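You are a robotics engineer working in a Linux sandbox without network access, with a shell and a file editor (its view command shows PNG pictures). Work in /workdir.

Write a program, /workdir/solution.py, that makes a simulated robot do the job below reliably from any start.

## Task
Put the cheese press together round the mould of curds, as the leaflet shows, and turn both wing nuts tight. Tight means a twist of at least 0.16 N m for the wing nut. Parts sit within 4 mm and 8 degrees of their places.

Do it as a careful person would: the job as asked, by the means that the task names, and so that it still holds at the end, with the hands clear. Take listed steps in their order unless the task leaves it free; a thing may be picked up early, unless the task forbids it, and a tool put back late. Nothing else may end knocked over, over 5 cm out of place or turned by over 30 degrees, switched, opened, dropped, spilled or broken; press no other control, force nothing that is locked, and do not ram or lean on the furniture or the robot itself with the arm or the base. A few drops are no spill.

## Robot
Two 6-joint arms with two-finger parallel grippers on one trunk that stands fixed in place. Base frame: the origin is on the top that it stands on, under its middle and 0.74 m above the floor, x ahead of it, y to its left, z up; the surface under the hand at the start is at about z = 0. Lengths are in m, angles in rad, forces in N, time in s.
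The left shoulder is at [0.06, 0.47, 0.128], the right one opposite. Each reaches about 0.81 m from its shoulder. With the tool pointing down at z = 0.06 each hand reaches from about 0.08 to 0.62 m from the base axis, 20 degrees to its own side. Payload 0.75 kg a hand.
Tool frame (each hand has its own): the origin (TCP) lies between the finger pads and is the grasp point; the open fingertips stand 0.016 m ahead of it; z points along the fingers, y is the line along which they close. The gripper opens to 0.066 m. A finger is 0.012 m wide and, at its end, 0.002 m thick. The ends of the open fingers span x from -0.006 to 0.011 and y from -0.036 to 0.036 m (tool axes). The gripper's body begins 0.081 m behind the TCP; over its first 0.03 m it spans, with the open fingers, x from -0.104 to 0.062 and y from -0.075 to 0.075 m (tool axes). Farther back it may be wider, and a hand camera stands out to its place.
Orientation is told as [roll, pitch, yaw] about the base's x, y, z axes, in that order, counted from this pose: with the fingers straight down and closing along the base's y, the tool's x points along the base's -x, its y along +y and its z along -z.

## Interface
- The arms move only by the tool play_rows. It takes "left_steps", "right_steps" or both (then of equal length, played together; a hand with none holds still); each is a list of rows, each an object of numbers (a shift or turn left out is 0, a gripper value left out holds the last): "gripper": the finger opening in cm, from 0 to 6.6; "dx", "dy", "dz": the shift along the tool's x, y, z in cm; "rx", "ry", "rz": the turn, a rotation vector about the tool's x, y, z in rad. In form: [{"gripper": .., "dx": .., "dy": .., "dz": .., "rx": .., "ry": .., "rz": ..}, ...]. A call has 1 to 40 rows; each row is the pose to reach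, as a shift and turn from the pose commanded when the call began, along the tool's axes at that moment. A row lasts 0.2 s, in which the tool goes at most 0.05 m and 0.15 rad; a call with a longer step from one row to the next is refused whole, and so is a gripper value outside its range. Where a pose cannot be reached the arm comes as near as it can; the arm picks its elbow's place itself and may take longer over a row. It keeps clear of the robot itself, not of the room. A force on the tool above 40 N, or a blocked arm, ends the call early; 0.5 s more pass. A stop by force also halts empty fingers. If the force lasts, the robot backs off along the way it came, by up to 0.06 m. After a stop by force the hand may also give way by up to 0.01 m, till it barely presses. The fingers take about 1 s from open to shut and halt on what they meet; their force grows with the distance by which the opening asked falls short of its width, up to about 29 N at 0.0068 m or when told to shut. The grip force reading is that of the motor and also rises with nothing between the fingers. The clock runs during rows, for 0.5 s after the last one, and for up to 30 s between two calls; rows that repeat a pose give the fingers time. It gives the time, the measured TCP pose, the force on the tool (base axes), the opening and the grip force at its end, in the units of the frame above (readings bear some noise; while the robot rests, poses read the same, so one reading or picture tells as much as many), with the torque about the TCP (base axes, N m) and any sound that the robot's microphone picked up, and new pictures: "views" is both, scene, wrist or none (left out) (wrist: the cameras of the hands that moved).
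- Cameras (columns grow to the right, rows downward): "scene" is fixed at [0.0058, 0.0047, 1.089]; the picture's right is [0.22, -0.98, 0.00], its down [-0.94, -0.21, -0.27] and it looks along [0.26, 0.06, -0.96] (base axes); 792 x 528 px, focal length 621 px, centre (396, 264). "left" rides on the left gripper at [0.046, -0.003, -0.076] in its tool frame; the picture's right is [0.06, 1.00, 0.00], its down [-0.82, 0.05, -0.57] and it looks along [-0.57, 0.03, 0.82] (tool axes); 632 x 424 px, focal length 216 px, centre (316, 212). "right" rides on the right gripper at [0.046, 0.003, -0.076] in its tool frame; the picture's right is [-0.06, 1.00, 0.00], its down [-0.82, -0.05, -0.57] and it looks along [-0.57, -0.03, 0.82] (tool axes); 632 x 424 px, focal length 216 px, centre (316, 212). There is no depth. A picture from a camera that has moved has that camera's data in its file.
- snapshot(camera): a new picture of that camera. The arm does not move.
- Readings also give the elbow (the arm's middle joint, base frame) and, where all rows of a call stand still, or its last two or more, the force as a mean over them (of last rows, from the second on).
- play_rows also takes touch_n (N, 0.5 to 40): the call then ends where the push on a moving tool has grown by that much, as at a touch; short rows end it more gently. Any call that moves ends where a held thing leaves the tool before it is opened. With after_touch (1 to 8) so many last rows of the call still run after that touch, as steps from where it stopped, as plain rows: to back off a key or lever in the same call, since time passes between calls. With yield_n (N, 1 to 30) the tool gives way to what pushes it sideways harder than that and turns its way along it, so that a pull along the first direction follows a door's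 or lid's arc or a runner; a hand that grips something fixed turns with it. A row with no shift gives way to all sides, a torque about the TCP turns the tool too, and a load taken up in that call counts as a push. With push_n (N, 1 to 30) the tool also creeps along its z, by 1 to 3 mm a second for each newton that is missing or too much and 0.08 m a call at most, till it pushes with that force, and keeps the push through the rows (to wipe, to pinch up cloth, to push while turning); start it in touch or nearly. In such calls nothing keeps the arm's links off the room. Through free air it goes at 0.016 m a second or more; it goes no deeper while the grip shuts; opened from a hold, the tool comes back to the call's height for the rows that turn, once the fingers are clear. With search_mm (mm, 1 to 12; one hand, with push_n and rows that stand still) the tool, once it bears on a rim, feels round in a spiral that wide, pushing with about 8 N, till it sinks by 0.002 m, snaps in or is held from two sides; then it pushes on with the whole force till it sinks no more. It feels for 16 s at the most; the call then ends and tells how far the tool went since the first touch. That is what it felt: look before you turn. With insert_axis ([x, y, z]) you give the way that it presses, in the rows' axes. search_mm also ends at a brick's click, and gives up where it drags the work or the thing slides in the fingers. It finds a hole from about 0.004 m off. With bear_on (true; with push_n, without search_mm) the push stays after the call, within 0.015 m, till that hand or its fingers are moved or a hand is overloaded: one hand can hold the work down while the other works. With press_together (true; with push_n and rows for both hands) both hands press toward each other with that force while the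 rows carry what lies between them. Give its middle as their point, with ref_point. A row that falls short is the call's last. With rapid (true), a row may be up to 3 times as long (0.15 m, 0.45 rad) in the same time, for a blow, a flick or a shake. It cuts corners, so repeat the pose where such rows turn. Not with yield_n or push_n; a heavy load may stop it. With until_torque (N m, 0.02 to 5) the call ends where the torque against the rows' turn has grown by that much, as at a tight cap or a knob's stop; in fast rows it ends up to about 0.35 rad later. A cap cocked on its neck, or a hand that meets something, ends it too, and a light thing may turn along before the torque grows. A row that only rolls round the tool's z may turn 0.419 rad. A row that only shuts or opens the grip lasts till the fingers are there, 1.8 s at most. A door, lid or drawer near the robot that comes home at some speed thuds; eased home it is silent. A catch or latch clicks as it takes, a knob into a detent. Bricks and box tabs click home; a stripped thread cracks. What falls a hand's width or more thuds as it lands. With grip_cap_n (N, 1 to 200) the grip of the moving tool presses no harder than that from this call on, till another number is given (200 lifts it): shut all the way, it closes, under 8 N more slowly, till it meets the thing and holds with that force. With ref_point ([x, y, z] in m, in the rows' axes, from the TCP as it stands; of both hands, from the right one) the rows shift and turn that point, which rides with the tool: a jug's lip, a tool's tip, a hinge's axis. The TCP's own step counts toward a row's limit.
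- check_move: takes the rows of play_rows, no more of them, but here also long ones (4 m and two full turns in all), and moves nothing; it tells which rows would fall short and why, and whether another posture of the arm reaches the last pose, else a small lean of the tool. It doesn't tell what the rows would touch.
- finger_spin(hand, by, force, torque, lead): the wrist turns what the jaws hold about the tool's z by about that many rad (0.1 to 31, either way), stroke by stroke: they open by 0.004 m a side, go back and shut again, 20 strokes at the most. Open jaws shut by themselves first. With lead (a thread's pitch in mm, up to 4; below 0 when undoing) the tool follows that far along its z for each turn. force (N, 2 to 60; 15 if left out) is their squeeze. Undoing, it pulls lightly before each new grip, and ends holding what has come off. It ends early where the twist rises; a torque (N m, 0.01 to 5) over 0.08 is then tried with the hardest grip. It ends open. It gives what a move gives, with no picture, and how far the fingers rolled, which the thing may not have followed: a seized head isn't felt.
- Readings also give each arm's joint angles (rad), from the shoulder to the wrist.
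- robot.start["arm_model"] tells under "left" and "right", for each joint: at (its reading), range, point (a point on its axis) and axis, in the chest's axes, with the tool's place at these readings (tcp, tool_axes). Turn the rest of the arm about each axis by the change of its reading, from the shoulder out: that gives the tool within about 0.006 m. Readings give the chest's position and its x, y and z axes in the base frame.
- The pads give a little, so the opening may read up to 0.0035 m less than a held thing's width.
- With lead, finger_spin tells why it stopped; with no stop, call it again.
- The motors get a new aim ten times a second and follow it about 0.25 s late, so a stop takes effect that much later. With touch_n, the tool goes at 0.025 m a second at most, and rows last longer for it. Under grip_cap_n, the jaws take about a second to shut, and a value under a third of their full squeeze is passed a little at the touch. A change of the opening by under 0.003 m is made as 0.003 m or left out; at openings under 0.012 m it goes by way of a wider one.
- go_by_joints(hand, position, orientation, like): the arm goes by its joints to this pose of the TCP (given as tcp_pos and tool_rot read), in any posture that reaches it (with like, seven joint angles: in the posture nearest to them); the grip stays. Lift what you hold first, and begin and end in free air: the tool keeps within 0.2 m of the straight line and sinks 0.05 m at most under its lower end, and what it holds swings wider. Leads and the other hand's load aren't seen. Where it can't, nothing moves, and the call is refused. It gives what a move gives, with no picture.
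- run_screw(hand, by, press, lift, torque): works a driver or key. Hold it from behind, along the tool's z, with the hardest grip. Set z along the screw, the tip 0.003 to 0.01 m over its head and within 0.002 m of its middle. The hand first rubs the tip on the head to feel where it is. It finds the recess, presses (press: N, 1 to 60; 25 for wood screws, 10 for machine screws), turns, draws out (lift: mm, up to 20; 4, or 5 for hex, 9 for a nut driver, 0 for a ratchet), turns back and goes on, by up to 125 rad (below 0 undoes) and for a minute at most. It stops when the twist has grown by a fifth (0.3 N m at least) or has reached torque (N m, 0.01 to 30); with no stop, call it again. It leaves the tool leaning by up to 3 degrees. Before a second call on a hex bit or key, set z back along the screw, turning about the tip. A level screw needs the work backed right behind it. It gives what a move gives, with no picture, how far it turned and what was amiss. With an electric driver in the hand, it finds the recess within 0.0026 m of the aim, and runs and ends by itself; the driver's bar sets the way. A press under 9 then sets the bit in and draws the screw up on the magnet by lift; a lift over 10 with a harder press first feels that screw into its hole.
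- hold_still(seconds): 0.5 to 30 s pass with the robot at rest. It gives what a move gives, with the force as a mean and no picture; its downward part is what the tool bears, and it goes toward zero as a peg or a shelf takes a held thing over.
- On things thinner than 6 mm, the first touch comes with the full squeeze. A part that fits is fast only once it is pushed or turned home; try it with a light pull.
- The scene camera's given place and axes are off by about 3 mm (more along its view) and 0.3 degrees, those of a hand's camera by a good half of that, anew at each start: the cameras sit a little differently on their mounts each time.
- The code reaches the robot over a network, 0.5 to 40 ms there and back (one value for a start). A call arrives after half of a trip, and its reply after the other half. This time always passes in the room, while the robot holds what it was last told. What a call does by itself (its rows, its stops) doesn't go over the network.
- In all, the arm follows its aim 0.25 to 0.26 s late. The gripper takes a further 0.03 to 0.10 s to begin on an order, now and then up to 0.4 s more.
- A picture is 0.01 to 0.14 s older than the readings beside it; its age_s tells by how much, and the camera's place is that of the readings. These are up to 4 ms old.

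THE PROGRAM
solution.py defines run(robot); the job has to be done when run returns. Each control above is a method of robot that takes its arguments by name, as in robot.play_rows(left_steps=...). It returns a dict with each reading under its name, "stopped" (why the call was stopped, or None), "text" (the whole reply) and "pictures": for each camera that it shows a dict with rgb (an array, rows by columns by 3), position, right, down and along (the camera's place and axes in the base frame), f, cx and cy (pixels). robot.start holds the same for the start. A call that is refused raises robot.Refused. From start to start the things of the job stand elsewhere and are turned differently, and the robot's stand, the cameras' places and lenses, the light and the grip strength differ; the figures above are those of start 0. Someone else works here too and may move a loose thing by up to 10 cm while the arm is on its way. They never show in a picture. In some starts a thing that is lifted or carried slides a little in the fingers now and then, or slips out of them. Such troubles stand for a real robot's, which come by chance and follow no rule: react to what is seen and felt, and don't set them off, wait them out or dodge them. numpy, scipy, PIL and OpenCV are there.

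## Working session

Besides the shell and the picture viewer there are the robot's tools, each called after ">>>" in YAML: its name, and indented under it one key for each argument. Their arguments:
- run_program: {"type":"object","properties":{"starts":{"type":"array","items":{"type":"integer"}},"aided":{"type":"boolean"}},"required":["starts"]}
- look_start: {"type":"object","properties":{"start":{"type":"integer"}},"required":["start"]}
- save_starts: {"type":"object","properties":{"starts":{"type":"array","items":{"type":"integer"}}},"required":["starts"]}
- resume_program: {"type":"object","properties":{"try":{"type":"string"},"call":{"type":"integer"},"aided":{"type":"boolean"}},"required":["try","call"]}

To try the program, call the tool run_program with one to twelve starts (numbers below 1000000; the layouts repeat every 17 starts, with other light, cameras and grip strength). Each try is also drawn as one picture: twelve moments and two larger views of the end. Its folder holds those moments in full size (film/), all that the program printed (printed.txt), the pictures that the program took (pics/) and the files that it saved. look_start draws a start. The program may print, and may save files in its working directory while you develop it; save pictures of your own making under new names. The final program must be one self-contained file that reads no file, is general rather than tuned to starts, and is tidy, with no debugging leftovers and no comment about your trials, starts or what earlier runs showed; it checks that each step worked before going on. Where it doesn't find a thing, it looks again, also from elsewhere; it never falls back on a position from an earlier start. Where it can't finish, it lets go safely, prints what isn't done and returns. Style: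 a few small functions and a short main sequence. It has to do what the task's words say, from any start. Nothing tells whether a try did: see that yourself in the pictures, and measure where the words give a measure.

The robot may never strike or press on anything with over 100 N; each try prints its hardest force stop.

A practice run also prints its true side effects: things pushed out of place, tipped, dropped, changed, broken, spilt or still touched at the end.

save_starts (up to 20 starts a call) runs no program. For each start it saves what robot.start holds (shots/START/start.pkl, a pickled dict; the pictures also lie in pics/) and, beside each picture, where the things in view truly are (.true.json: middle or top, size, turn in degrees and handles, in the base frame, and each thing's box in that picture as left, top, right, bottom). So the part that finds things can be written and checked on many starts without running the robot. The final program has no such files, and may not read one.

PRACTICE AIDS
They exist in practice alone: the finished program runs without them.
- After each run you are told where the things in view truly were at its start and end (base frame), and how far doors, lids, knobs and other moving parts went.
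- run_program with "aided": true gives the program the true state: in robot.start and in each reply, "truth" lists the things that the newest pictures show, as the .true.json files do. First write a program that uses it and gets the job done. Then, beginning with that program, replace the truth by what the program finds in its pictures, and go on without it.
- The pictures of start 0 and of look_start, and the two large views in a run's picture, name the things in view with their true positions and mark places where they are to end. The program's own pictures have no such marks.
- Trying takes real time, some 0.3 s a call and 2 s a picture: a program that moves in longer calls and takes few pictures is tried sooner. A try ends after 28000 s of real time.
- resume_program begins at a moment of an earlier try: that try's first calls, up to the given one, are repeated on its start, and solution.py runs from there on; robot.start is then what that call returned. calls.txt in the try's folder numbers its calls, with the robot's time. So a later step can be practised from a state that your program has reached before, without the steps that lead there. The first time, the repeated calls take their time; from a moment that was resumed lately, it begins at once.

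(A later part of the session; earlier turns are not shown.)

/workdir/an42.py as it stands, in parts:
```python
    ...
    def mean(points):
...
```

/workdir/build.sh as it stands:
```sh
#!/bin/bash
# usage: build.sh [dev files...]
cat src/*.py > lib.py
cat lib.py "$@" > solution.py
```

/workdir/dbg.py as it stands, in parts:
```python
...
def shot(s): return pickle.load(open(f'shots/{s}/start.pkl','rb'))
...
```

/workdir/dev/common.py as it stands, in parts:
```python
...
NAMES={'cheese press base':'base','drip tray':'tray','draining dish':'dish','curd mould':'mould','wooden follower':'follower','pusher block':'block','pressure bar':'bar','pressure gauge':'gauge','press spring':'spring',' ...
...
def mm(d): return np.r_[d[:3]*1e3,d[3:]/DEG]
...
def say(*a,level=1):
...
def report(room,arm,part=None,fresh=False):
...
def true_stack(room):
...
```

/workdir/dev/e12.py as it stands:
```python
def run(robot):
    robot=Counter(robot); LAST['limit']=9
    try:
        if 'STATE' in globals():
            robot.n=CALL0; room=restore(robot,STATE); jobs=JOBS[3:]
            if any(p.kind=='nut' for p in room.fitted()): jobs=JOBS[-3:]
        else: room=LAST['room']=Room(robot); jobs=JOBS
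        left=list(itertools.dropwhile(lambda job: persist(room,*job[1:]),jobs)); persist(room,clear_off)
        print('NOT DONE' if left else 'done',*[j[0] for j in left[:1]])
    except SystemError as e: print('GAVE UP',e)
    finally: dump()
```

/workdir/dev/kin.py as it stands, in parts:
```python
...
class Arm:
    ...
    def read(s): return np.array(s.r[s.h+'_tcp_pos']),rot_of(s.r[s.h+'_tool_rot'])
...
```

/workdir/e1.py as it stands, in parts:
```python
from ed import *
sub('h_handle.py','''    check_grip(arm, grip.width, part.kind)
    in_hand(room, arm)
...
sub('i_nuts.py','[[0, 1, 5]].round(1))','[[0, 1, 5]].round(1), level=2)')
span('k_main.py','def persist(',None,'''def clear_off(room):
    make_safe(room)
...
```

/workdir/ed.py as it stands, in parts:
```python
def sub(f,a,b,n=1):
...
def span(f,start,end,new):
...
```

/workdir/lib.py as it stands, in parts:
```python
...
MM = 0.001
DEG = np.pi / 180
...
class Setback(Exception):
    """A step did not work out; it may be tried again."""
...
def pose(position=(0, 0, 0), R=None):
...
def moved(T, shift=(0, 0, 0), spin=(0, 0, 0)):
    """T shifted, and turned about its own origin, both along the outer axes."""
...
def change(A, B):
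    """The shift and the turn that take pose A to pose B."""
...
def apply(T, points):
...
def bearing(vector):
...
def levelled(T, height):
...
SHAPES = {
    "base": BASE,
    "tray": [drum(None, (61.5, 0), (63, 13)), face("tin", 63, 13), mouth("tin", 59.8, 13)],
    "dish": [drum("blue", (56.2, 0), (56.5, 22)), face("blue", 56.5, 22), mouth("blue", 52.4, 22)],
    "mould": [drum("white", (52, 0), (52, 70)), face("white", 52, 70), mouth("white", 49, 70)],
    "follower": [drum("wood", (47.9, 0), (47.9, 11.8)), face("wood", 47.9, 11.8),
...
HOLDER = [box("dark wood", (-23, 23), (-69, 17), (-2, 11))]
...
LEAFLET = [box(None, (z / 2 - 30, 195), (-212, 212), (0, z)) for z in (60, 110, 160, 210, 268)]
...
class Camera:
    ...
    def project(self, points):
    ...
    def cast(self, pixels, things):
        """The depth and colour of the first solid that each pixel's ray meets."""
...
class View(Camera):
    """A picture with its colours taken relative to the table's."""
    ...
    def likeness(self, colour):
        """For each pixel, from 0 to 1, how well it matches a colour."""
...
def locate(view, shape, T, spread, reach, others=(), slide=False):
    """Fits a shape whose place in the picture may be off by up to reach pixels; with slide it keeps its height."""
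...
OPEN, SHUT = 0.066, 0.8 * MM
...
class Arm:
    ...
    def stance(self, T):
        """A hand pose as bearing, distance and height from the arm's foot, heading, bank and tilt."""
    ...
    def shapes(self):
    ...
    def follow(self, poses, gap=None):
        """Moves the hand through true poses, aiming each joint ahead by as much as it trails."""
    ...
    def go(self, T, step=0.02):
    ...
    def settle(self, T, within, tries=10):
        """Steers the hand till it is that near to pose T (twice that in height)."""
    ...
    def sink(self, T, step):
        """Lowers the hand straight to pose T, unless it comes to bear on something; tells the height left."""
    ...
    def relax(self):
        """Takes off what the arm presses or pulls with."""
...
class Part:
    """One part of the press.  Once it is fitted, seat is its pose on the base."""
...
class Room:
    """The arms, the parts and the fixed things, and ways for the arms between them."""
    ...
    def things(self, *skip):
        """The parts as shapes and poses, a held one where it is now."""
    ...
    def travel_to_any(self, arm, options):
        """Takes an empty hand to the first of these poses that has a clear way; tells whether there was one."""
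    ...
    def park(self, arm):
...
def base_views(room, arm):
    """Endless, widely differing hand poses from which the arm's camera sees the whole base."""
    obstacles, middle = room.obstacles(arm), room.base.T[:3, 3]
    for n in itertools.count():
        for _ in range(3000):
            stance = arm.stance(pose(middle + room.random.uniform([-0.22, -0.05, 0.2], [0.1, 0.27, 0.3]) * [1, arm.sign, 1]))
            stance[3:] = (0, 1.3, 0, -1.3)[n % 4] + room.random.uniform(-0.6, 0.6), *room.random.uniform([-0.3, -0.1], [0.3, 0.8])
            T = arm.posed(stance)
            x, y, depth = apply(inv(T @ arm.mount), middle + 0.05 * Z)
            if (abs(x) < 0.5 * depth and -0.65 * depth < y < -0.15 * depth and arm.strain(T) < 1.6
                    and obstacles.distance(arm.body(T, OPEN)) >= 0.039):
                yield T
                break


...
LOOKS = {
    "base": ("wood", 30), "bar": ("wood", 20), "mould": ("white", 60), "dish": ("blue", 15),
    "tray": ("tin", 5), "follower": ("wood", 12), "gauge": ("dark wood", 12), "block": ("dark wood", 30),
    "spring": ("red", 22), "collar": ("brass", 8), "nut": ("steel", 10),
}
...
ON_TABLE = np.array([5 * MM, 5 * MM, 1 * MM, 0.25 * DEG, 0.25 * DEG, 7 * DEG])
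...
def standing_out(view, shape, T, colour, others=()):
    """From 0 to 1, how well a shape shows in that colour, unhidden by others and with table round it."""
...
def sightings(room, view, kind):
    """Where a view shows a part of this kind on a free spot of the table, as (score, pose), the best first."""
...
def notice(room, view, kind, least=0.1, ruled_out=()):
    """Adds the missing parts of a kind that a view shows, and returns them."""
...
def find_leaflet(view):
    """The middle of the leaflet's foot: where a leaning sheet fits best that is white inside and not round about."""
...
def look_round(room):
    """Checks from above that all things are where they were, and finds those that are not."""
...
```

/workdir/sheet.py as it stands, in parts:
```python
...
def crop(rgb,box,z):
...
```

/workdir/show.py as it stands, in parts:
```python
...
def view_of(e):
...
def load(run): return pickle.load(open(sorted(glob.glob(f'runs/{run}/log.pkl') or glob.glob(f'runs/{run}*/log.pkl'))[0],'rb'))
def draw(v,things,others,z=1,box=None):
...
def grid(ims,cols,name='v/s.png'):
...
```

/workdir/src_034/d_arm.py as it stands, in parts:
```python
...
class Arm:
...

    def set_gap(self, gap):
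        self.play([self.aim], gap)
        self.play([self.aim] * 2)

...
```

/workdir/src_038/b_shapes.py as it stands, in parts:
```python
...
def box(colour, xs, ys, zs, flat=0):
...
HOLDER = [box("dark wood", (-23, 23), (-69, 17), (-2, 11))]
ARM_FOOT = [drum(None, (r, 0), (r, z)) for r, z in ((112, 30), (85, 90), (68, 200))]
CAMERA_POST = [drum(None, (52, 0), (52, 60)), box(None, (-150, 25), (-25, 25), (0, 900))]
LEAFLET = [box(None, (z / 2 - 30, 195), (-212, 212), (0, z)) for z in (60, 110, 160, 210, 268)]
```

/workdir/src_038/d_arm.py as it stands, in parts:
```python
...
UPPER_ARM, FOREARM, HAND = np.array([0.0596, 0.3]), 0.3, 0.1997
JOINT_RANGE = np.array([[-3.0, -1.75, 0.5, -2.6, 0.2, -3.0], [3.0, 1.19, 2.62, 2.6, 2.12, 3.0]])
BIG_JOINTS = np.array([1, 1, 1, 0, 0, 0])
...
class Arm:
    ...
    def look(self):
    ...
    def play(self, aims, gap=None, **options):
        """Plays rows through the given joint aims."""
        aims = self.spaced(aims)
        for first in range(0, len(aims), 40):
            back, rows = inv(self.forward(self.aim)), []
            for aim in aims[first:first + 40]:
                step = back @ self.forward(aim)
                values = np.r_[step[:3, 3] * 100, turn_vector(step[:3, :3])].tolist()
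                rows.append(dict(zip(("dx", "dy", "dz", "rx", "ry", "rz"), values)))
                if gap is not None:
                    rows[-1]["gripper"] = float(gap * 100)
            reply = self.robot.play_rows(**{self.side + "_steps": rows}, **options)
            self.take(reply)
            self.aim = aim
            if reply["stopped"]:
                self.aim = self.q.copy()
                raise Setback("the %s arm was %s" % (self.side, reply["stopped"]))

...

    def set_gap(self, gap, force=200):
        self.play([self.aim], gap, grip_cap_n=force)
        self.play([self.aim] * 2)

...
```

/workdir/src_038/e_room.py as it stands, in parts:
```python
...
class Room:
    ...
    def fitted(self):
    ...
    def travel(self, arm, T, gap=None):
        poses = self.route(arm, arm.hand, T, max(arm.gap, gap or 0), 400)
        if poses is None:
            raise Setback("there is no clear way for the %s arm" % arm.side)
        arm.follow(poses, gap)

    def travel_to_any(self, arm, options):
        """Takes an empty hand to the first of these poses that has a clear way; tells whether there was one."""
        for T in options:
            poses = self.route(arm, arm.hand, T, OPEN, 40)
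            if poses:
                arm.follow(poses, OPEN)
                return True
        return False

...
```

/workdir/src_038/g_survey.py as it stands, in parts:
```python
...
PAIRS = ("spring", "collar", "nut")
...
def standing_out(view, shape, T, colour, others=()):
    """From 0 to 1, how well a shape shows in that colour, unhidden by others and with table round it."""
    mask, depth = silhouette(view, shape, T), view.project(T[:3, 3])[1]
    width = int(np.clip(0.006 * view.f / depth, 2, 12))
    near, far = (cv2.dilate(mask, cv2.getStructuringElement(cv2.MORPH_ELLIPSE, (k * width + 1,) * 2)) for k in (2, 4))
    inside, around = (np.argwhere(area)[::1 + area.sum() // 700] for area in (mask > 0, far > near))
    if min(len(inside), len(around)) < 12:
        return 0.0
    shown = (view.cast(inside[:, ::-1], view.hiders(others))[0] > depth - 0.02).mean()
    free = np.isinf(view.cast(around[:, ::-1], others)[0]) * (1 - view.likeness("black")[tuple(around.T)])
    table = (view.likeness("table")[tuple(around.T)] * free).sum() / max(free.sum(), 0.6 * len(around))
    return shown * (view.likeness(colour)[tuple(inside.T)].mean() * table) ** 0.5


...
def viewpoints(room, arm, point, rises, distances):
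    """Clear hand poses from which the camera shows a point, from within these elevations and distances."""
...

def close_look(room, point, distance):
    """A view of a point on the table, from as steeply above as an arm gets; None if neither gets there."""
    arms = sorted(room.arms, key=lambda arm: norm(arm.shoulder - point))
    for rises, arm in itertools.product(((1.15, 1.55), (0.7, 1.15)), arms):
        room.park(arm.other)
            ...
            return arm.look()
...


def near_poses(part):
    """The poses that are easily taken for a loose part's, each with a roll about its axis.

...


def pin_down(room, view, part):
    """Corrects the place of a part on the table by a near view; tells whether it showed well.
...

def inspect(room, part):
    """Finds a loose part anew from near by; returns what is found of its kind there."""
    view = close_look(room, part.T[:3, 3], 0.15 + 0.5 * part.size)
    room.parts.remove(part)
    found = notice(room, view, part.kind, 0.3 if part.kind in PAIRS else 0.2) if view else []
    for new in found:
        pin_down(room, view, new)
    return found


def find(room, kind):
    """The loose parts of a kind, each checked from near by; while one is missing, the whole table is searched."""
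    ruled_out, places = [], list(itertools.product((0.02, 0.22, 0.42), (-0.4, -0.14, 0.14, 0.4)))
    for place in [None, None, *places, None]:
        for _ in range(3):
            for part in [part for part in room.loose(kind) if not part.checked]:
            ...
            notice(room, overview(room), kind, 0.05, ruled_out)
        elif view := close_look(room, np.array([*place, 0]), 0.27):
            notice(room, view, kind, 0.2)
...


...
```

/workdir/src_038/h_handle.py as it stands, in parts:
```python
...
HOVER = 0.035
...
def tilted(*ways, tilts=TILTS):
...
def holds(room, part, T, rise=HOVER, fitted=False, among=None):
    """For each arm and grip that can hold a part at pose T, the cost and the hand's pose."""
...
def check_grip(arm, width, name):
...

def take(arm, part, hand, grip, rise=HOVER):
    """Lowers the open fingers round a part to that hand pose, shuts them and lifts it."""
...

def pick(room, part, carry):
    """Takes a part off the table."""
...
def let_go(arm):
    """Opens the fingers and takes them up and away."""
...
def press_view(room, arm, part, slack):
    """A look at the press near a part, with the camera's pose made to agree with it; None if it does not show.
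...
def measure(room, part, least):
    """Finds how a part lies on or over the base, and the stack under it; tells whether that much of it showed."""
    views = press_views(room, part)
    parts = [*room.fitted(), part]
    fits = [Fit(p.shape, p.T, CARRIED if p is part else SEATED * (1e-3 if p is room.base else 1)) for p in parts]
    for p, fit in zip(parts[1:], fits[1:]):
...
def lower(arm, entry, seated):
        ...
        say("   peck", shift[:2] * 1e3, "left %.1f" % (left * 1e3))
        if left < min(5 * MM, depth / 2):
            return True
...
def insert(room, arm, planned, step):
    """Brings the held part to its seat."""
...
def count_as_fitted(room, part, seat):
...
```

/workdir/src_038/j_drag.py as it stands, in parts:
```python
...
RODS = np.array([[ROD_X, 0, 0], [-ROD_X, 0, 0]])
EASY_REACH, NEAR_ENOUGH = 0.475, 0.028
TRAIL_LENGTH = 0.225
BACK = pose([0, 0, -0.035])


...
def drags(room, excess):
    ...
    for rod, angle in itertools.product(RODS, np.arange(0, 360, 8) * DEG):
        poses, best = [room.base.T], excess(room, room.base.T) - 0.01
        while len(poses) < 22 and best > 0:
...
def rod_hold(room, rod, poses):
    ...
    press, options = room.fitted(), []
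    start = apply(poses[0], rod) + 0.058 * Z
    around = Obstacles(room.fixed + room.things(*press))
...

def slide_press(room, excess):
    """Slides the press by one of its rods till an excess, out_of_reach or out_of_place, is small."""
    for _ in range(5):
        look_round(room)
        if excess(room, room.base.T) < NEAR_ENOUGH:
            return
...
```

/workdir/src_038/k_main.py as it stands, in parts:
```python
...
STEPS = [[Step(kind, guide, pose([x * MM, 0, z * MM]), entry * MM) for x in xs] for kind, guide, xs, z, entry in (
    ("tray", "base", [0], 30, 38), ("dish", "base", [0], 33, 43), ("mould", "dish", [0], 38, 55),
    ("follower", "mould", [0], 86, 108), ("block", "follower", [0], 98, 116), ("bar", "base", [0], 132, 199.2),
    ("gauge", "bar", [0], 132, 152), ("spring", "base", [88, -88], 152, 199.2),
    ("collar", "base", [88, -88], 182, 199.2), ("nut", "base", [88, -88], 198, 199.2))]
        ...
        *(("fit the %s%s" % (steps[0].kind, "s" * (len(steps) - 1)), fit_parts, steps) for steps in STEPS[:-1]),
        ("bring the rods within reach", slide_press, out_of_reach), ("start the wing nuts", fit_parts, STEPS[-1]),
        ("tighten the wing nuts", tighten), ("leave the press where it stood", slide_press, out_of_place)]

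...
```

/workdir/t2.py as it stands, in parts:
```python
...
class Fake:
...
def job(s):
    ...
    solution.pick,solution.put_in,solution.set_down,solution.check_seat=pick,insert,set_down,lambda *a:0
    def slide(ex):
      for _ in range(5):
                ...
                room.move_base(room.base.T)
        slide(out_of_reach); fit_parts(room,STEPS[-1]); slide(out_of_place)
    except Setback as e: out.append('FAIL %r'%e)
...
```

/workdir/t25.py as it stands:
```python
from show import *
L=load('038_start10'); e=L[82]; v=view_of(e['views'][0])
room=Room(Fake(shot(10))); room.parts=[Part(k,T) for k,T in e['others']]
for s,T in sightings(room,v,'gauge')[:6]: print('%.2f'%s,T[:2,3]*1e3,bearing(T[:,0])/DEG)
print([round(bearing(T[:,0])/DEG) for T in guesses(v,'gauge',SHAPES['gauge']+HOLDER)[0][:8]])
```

```bash
cd /workdir && cat > t26.py <<'E'
# scene-finding regression over the saved starts
from t2 import *
def job(s):
    st=pickle.load(open(f'shots/{s}/start.pkl','rb')); room=Room(Fake(st)); tr=[(NAMES[t['name']],t) for t in things(s) if t['name'] in NAMES]
    solution.note_seen=lambda room,view,part,score: setattr(part,'score',score)
    view=View(st['pictures']['scene'],None,[t for a in room.arms for t in a.shapes()])
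    room.fixed.append((LEAFLET,find_leaflet(view)))
    for kind in LOOKS: notice(room,view,kind)
    bad=[];ok=0;g=''
    for p in room.parts:
        c=apply(p.T,[0,0,.011*(p.kind=='nut')]); C=[t for n,t in tr if n==p.kind and norm(np.array(t['centre'][:2])-c[:2])<.022]
        if C: ok+=1
        else: bad.append('%s%.2f'%(p.kind,p.score))
        if p.kind=='gauge': g='%.2f'%p.score
    return s,ok,len(tr),g,bad
if __name__=='__main__':
    R=Pool(2).map(job,range(34))
    print(' | '.join('%d %d/%d g%s %s'%(s,ok,n,g,' '.join(b)) for s,ok,n,g,b in R)); print(sum(r[1] for r in R),sum(r[2] for r in R),sum(len(r[4]) for r in R))
E
./build.sh dev/common.py dev/e12.py; export OMP_NUM_THREADS=1; time python t26.py; python t25.py
```

```text
0 11/14 g0.28  | 1 9/14 g  | 2 14/14 g0.31  | 3 12/14 g0.36  | 4 12/14 g0.14  | 5 12/14 g0.48  | 6 12/13 g0.33  | 7 9/14 g nut0.19 | 8 13/14 g0.36 tray0.10 | 9 12/14 g0.31  | 10 10/14 g  | 11 12/14 g0.37  | 12 13/13 g0.45  | 13 13/14 g0.44  | 14 10/14 g0.47 bar0.16 nut0.23 | 15 11/13 g tray0.11 | 16 10/14 g0.22 nut0.19 | 17 7/14 g  | 18 10/14 g0.11 gauge0.11 nut0.34 | 19 12/14 g0.39  | 20 14/14 g0.44  | 21 12/14 g0.11  | 22 9/14 g  | 23 7/14 g  | 24 9/14 g  | 25 8/14 g0.25 nut0.23 | 26 11/14 g nut0.14 | 27 12/14 g0.46  | 28 13/14 g0.62  | 29 13/14 g0.35  | 30 12/14 g0.53  | 31 11/14 g0.23 tray0.12 | 32 10/13 g nut0.21 | 33 9/14 g0.32 tray0.13
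374 472 13
0.36 [353.52 378.92] 90.90710989459052
0.29 [405.49 379.77] -89.01915101857786
0.29 [403.04 379.78] -89.0719592411238
0.02 [ 600.96 -144.77] -179.14723288912847
0.02 [583.41 210.67] 56.92573068466654
0.02 [586.25 -96.31] 9.719229444252994
[96, -84, -96, 84, 108, -72, -60, 120]
real	5m1.858s
user	8m49.418s
sys	0m6.550s
```

```bash
cd /workdir && cat > /tmp/p1.py <<'E'
import sys; sys.path.insert(0,'/workdir')
from ed import *
# 1 rows that fall short
sub('d_arm.py','[3.0, 1.19, 2.62, 2.6, 2.12, 3.0]','[3.0, 1.19, 2.75, 2.6, 2.12, 3.0]')
sub('d_arm.py','''            if reply["stopped"]:
                self.aim = self.q.copy()
                raise Setback("the %s arm was %s" % (self.side, reply["stopped"]))''','''            if reply["stopped"] or "hand out of reach" in reply["text"]:
                self.aim = self.q.copy()
                raise Setback("the %s arm was %s" % (self.side, reply["stopped"] or "at the end of its reach"))''')
sub('d_arm.py','''    def set_gap(self, gap, force=200):
        self.play([self.aim], gap, grip_cap_n=force)''','''    def set_gap(self, gap):
        self.play([self.aim], gap, grip_cap_n=200)''')
sub('b_shapes.py','((112, 30), (85, 90), (68, 200))','((112, 120), (90, 200))')
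sub('b_shapes.py','box(None, (-150, 25), (-25, 25), (0, 900))','box(None, (-150, 35), (-35, 35), (0, 900))')
# 4 a second look at a slant
span('g_survey.py','def close_look(','def near_poses','''def close_looks(room, point, distance):
    """Views of a point on the table, as far as an arm gets there: one from steeply above, then one at a slant."""
    for rises in (1.15, 1.55), (0.7, 1.05):
        for arm in sorted(room.arms, key=lambda arm: norm(arm.shoulder - point)):
            room.park(arm.other)
            poses = itertools.islice(viewpoints(room, arm, point, rises, (distance, distance + 0.06)), 8)
            if room.travel_to_any(arm, sorted(poses, key=arm.strain)):
                yield arm.look()
                break


''')
span('g_survey.py','def inspect(','def find(','''def inspect(room, part):
    """Finds a loose part anew from near by; returns what is found of its kind there."""
    others = [other for other in room.parts if other is not part]
    for view in close_looks(room, part.T[:3, 3], 0.15 + 0.5 * part.size):
        room.parts = others.copy()
        seen = notice(room, view, part.kind, 0.3 if part.kind in PAIRS else 0.2)
        found = [new for new in seen if pin_down(room, view, new)]
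        room.parts = others + (found or [part])
        if found:
            return found
    room.parts = others
    return []


''')
sub('g_survey.py','''        elif view := close_look(room, np.array([*place, 0]), 0.27):''','''        elif view := next(close_looks(room, np.array([*place, 0]), 0.27), None):''')
# 5 each solid in its own colour
sub('g_survey.py','''"""From 0 to 1, how well a shape shows in that colour, unhidden by others and with table round it."""''','''"""From 0 to 1, how well a shape shows in its colours, or else that one, unhidden and with table round it."""''')
sub('g_survey.py','''    return shown * (view.likeness(colour)[tuple(inside.T)].mean() * table) ** 0.5''','''    own = view.cast(inside[:, ::-1], [(shape, T)])[1]
    like = [view.likeness(colour if name in (None, "table") else name)[row, column] for name, (row, column) in zip(own, inside)]
    return shown * (np.mean(like) * table) ** 0.5''')
# 6
sub('h_handle.py','if left < min(5 * MM, depth / 2):','if left < min(7.5 * MM, depth / 2):')
E
python /tmp/p1.py && ./build.sh dev/common.py dev/e12.py; export OMP_NUM_THREADS=1; python t25.py; time python t26.py
```

```text
0.34 [353.52 378.92] 90.90710989459052
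0.31 [403.04 379.78] -89.0719592411238
0.30 [405.49 379.77] -89.01915101857786
0.04 [583.41 210.67] 56.92573068466654
0.03 [ 600.96 -144.77] -179.14723288912847
0.03 [617.69 187.87] -127.62212328446792
[96, -84, -96, 84, 108, -72, -60, 120]
0 11/14 g0.30  | 1 9/14 g  | 2 14/14 g0.35  | 3 12/14 g0.37  | 4 12/14 g0.14  | 5 12/14 g0.52  | 6 12/13 g0.35  | 7 9/14 g nut0.19 | 8 13/14 g0.39 tray0.10 | 9 12/14 g0.34  | 10 10/14 g  | 11 12/14 g0.39  | 12 13/13 g0.49  | 13 13/14 g0.48  | 14 10/14 g0.52 bar0.16 nut0.23 | 15 11/13 g tray0.11 | 16 10/14 g0.25 nut0.19 | 17 7/14 g  | 18 10/14 g0.10 gauge0.10 nut0.34 | 19 12/14 g0.43  | 20 14/14 g0.48  | 21 12/14 g0.13  | 22 9/14 g  | 23 7/14 g  | 24 9/14 g  | 25 8/14 g0.26 nut0.23 | 26 11/14 g nut0.14 | 27 12/14 g0.50  | 28 13/14 g0.64  | 29 13/14 g0.39  | 30 12/14 g0.56  | 31 11/14 g0.25 tray0.12 | 32 10/13 g nut0.21 | 33 9/14 g0.34 tray0.13
374 472 13
real	5m30.243s
user	9m33.823s
sys	0m6.339s
```

```bash
cd /workdir && cat > t25.py <<'E'
from show import *
L=load('038_start10'); e=L[82]; v=view_of(e['views'][0])
room=Room(Fake(shot(10))); room.parts=[Part(k,T) for k,T in e['others']]
shape=SHAPES['gauge']+HOLDER; ims=[]
for s,T in sightings(room,v,'gauge')[:2]:
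    f=locate(v,shape,T,ON_TABLE,0,room.things()); g=locate(v,SHAPES['gauge'],T,ON_TABLE,20,room.things()+[(HOLDER,T)])
    print('%.2f'%s,T[:2,3]*1e3,bearing(T[:,0])/DEG,f.support,f.weakest,standing_out(v,shape,T,'dark wood',room.things()),'gauge alone',g.support,g.weakest)
    c=v.project(T[:3,3])[0].astype(int); ims.append(draw(v,[(shape,T)],[],3,(c[0]-90,c[1]-80,c[0]+90,c[1]+80)))
for col in('dark wood','cream'): ims.append(cv2.cvtColor(np.array(crop((v.likeness(col)*255).astype(np.uint8),(c[0]-90,c[1]-80,c[0]+90,c[1]+80),3)),cv2.COLOR_GRAY2RGB))
grid(ims,2)
E
python t25.py
```

```text
0.34 [353.52 378.92] 90.90710989459052 0.6978468435860815 0.6365489259202519 0.8074126243591309 gauge alone 0.17279186272727592 0.014576754808727097
0.31 [403.04 379.78] -89.0719592411238 0.6893664428661036 0.5614029839756299 0.8871710896492004 gauge alone 0.8530734479427338 0.6597510412963667
```

View /workdir/v/s.png

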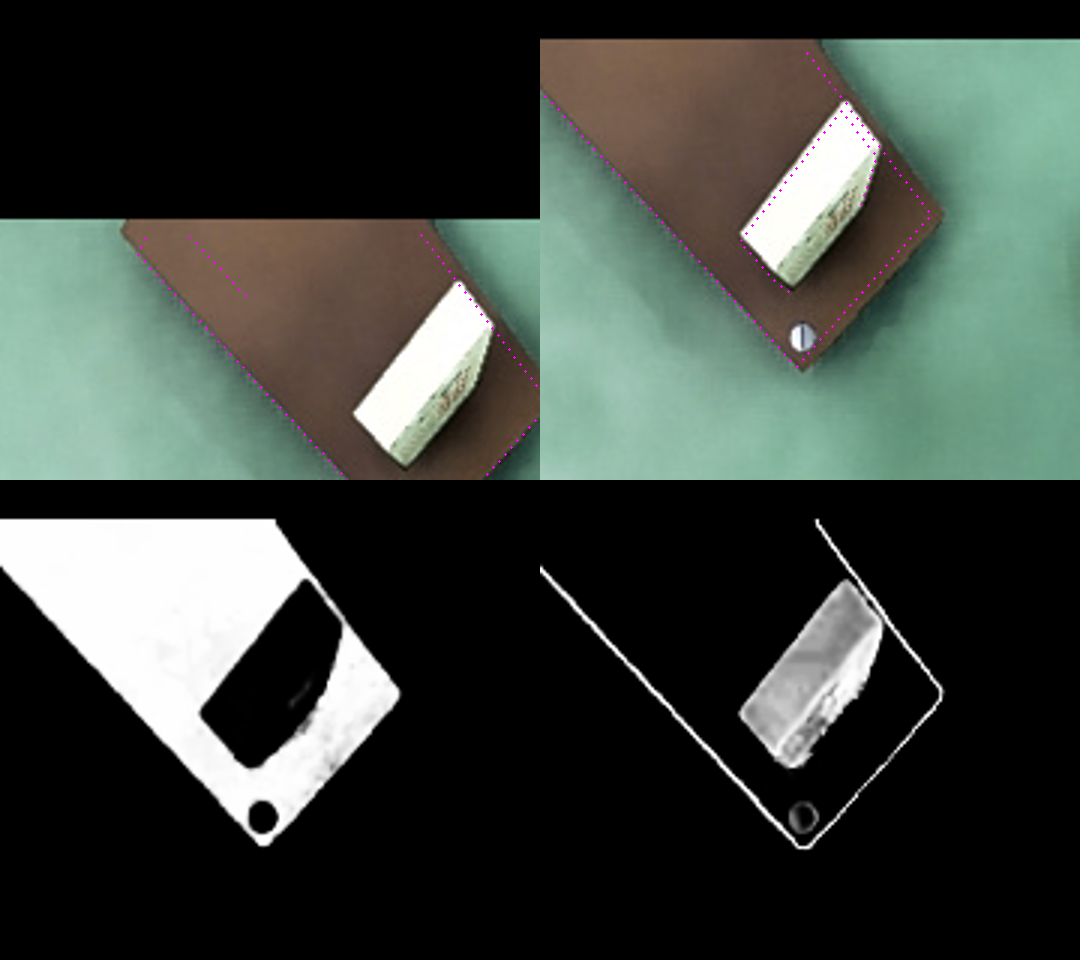

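```bash
cd /workdir && cat > /tmp/p2.py <<'E'
import sys; sys.path.insert(0,'/workdir')
from ed import *
span('h_handle.py','def take(arm','def pick(','''def reach_round(arm, part, hand, grip):
    """Lowers the open fingers round a part, to that hand pose."""
    arm.settle(moved(hand, Z * 0.018), 1.2 * MM)
    left = arm.sink(moved(hand, -Z * grip.beyond), 3 * MM) - grip.beyond
    if left > 4.5 * MM:
        raise Setback("the fingers do not get round the %s" % part.kind)
    if grip.beyond:
        arm.relax()
    arm.settle(moved(hand, Z * max(left, -grip.beyond)), 0.7 * MM, tries=5)
    say("at grasp", mm(change(arm.hand, hand)), level=2)


def take(arm, part, hand, grip, rise=HOVER):
    """Grips a part with the hand at that pose, and lifts it."""
    reach_round(arm, part, hand, grip)
    arm.grasp = inv(arm.hand) @ part.T
    arm.grasp[1, 3] = (inv(hand) @ part.T)[1, 3]
    arm.set_gap(0.0)
    check_grip(arm, grip.width, part.kind)
    arm.held = part
    arm.go(moved(arm.hand, Z * rise), 0.01)
    check_grip(arm, grip.width, part.kind)


''')
sub('h_handle.py','''    parts = [*room.fitted(), part]
''','''    parts = [p for p in room.fitted() if p is not part] + [part]
''')
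sub('j_drag.py','''EASY_REACH, NEAR_ENOUGH = 0.475, 0.028
TRAIL_LENGTH = 0.225
BACK = pose([0, 0, -0.035])
''','''EASY_REACH, TRAIL_LENGTH = 0.475, 0.225
BACK = pose([0, 0, -0.035])
RIM_GRIPS = tilted(*((0, 0, side * 50.2, 62.5, 7.5, 3, 18) for side in (1, -1)))
''')
sub('j_drag.py','excess(room, room.base.T) - 0.01','excess(room, room.base.T) - 0.006')
sub('j_drag.py','''def slide_press(room, excess):
    """Slides the press by one of its rods till an excess, out_of_reach or out_of_place, is small."""''','''def slide_press(room, excess, allowed):
    """Slides the press by one of its rods till an excess, out_of_reach or out_of_place, is less than allowed."""''')
sub('j_drag.py','< NEAR_ENOUGH:','< allowed:')
sub('j_drag.py','0.058 * Z','0.05 * Z')
s=open('src/j_drag.py').read().rstrip('\n')+'''


def shift_mould(room, mould):
    """Takes the fitted mould by its rim and slides it to the middle, with what is in it and the dish under it."""
    found = holds(room, mould, mould.T, among=itertools.product(room.arms, RIM_GRIPS))
    for arm, grip in sorted(found, key=lambda key: found[key][0]):
        on_mould = inv(mould.T) @ found[arm, grip][1]
        room.park(arm.other)
        if room.travel_to_any(arm, [moved(mould.T @ on_mould, Z * HOVER)], grip.opening) and press_view(room, arm, mould, 0):
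            say("## rim", arm.side, np.degrees(arm.stance(arm.hand)[3:]))
            reach_round(arm, mould, mould.T @ on_mould, grip)
            arm.set_gap(0.0)
            check_grip(arm, grip.width, "mould")
            arm.settle(moved(mould.T @ on_mould, (room.base.T - mould.T)[:3, 3] * [1, 1, 0]), 0.5 * MM)
            return let_go(arm)
    raise Setback("the mould's rim cannot be reached")


def centre_mould(room):
    """Sees to it that the mould still stands in the middle, which sliding the press may have changed."""
    mould = next(part for part in room.fitted() if part.kind == "mould")
    look_round(room)
    for within in (2 * MM, 2.4 * MM, 3 * MM, 3.5 * MM):
        if not measure(room, mould, 0.5):
            raise Setback("the mould does not show where it was put")
        report(room, None, mould)
        say("   stack", true_stack(room))
        count_as_fitted(room, mould, levelled(inv(room.base.T) @ mould.T, mould.seat[2, 3]))
        if norm(mould.seat[:2, 3]) < within:
            return
        shift_mould(room, mould)
    raise Setback("the mould does not stay in the middle")

'''
open('src/j_drag.py','w').write(s)
sub('e_room.py','''    def travel_to_any(self, arm, options):''','''    def travel_to_any(self, arm, options, gap=OPEN):''')
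sub('e_room.py','''                arm.follow(poses, OPEN)
                return True''','''                arm.follow(poses, gap)
                return True''')
sub('k_main.py','''        ("bring the rods within reach", slide_press, out_of_reach), ("start the wing nuts", fit_parts, STEPS[-1]),
        ("tighten the wing nuts", tighten), ("leave the press where it stood", slide_press, out_of_place)]''','''        ("bring the rods within reach", slide_press, out_of_reach, 0.028), ("start the wing nuts", fit_parts, STEPS[-1]),
        ("centre the mould", centre_mould), ("tighten the wing nuts", tighten),
        ("leave the press where it stood", slide_press, out_of_place, 0.037)]''')
E
python /tmp/p2.py && sed -i 's/jobs=JOBS\[-3:\]/jobs=JOBS[-4:]/' dev/e12.py && sed -i 's/def slide(ex):/def slide(ex,NEAR_ENOUGH):/; s/slide(out_of_reach)/slide(out_of_reach,.028)/; s/slide(out_of_place)/slide(out_of_place,.037)/' t2.py && ./build.sh dev/common.py dev/e12.py; export OMP_NUM_THREADS=1; time python t2.py all; grep -n "^==" runs/038_start1/all.txt | tail -14
```

```text
0 tra:l0>0/2 dis:l0>0/2 mou:r32>32/3 fol:r42>42/3 blo:l42>42/4 bar:l22>22/4 gau:l22>22/3 spr:r32>32/3 spr:l32>32/3 col:l22>22/3 col:l32>32/3 DRAG l 0.119>-0.001 16cm nut:r0>-0/16RELAY nut:l50>-40/9RELAY nut:l0>0/2 nut:r50>-40/10RELAY nut:l0>0/3 DRAG l 0.160>0.011 16cm | 84s
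1 tra:l32>32/4 dis:r12>12/3 mou:r22>22/3 fol:r12>12/3 blo:r42>42/4 bar:r22>22/5 gau:l78>78/7 spr:r22>22/2 spr:l42>42/3 col:r22>22/3 col:l42>42/4 DRAG l 0.169>-0.003 18cm nut:r50>-40/9RELAY nut:r-0>0/2 nut:l50>-40/10RELAY nut:r0>0/3 DRAG l 0.180>0.016 17cm | 48s
2 tra:l12>12/2 dis:r12>12/3 mou:r0>0/2 fol:r0>0/3 blo:r12>12/3 bar:r12>12/5 gau:l32>32/3 spr:r12>12/2 spr:l22>22/3 col:r0>0/2 col:l22>22/3 DRAG l 0.053>-0.002 6cm nut:l18>18/17RELAY nut:l50>-40/9RELAY nut:l0>0/3 nut:r-18>-18/17RELAY nut:r50>-40/9RELAY nut:r0>0/2 DRAG r 0.060>0.004 6cm | 93s
3 tra:l0>0/2 dis:l0>0/2 mou:r22>22/2 fol:r12>12/3 blo:r32>32/4 bar:l12>12/4 gau:l12>12/2 spr:l22>22/3 spr:r22>22/3 col:r22>22/2 col:l22>22/3 DRAG l 0.074>-0.003 8cm nut:l50>-40/9RELAY nut:l-0>0/2 nut:r50>-40/10RELAY nut:l0>0/3 DRAG l 0.080>0.006 8cm | 45s
4 tra:l0>0/2 dis:l0>0/2 mou:r22>22/3 fol:l32>32/4 blo:r42>42/4 bar:l12>12/4 gau:l22>22/3 spr:l12>12/3 spr:r22>22/3 col:l12>12/2 col:r22>22/2 DRAG r 0.047>-0.002 8cm nut:r50>-40/10RELAY nut:r-0>0/3 nut:l50>-40/10RELAY nut:l0>0/3 DRAG r 0.080>0.006 8cm | 37s
5 tra:l0>0/2 dis:l0>0/2 mou:r12>12/2 fol:l12>12/3 blo:r12>12/3 bar:l12>12/4 gau:l22>22/2 spr:l12>12/2 spr:r12>12/2 col:l12>12/2 col:r12>12/2 nut:l50>-40/9RELAY nut:l-0>0/2 nut:r50>-40/9RELAY nut:r-0>0/2 | 43s
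6 tra:l12>12/3 dis:r12>12/3 mou:r22>22/2 fol:r12>12/3 blo:r12>12/3 bar:r22>22/5 gau:l42>42/4 spr:l32>32/3 spr:r32>32/3 col:l32>32/3 col:r32>32/3 DRAG r 0.131>-0.003 15cm nut:l50>-40/10RELAY nut:r-0>0/3 nut:l50>-40/9RELAY nut:r0>0/3 DRAG r 0.150>0.014 14cm | 34s
7 tra:l12>12/2 dis:l12>12/3 mou:r22>22/2 fol:r0>0/3 blo:r0>0/3 bar:r12>12/3 gau:l32>32/3 spr:r22>22/3 spr:l22>22/3 col:r0>0/2 col:l22>22/2 DRAG l 0.053>-0.003 6cm nut:l50>-40/9RELAY nut:l-0>0/3 nut:r-42>48/9RELAY nut:r0>0/3 DRAG l 0.060>0.004 6cm | 37s
8 tra:l0>0/2 dis:l0>0/3 mou:r0>0/2 fol:r12>12/3 blo:r0>0/3 bar:r0>0/4 gau:l32>32/3 spr:r22>22/3 spr:l22>22/3 col:l22>22/3 col:r22>22/3 DRAG r 0.059>-0.001 6cm nut:l50>-40/10RELAY nut:r0>0/3 FAIL Setback('no way is found to bring the nut to its place') | 58s
9 tra:l12>12/3 dis:r12>12/2 mou:r22>22/3 fol:r12>12/3 blo:r12>12/3 bar:r12>12/5 gau:l52>52/4 spr:r12>12/2 spr:l52>52/5 col:l42>42/3 col:r42>42/4 DRAG r 0.154>-0.003 18cm nut:r50>-40/9RELAY nut:r0>0/2 nut:l50>-40/10RELAY nut:r0>0/3 DRAG r 0.180>0.013 18cm | 34s
10 tra:l0>0/2 dis:l0>0/2 mou:r22>22/3 fol:r42>42/3 blo:r42>42/3 bar:l22>22/5 gau:l22>22/3 spr:r32>32/3 spr:l32>32/3 col:l32>32/3 col:r-30>-30/4 DRAG l 0.125>-0.001 16cm nut:l-42>48/9RELAY nut:l0>0/2 nut:r50>-40/10RELAY nut:l0>0/3 DRAG l 0.160>0.011 16cm | 35s
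11 tra:l0>0/2 dis:l32>32/3 mou:r12>12/3 fol:r12>12/3 blo:r12>12/3 bar:r22>22/5 gau:l32>32/3 spr:r12>12/2 spr:l42>42/3 col:r22>22/2 col:l32>32/3 DRAG l 0.142>0.001 15cm nut:l50>-40/10RELAY nut:l0>0/3 nut:r50>-40/10RELAY nut:r-0>0/3 DRAG l 0.150>0.010 15cm | 42s
12 tra:l0>0/2 dis:l0>0/2 mou:l22>22/3 fol:r42>42/4 blo:r42>42/4 bar:l-15>-15/4 gau:l22>22/3 spr:l22>22/3 spr:l32>32/3 col:l22>22/3 col:l42>42/3 DRAG l 0.123>-0.005 13cm nut:r-42>48/10RELAY nut:l0>0/2 nut:l50>-40/10RELAY nut:l0>0/3 DRAG l 0.130>0.009 13cm | 27s
13 tra:l0>0/2 dis:l0>0/2 mou:r12>12/2 fol:r12>12/3 blo:r12>12/3 bar:l22>22/5 gau:l12>12/2 spr:l22>22/2 spr:r0>0/3 col:r12>12/2 col:l0>0/2 nut:l-35>-35/17RELAY nut:r50>-40/9RELAY nut:r-0>0/2 nut:l50>-40/9RELAY nut:l0>0/2 | 61s
14 tra:l0>0/2 dis:l0>0/2 mou:r12>12/2 fol:r12>12/3 blo:r12>12/3 bar:r12>12/4 gau:l12>12/2 spr:r12>12/2 spr:l42>42/4 col:l0>0/2 col:r22>22/2 nut:l50>-40/9RELAY nut:l-0>0/2 nut:r-18>-18/17RELAY nut:r50>-40/9RELAY nut:r-0>0/2 | 45s
15 tra:l0>0/2 dis:l0>0/2 mou:r12>12/3 fol:r12>12/3 blo:r12>12/4 bar:r22>22/5 FAIL Setback('no gauge can be found') | 7s
16 tra:l0>0/2 dis:l0>0/2 mou:r22>22/2 fol:r12>12/3 blo:r12>12/3 bar:l22>22/5 gau:l22>22/3 spr:l12>12/2 spr:r42>42/3 col:l22>22/3 col:r22>22/3 nut:l50>-40/9RELAY nut:r-0>0/2 nut:l-42>48/9RELAY nut:l0>0/3 | 26s
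649:== collar call 871 cpu 221
650:== fit_parts call 871 cpu 221
660:== slide_press call 890 cpu 223
691:== nut call 930 cpu 250
731:== nut call 992 cpu 269
757:== nut call 1027 cpu 283
794:== nut call 1090 cpu 310
795:== fit_parts call 1090 cpu 310
901:== round call 1421 cpu 344
983:== round call 1665 cpu 372
1017:== round call 1721 cpu 377
1018:== tighten call 1721 cpu 377
1028:== slide_press call 1736 cpu 380
1029:== clear_off call 1737 cpu 380
real	6m34.384s
user	12m35.879s
sys	0m0.432s
```

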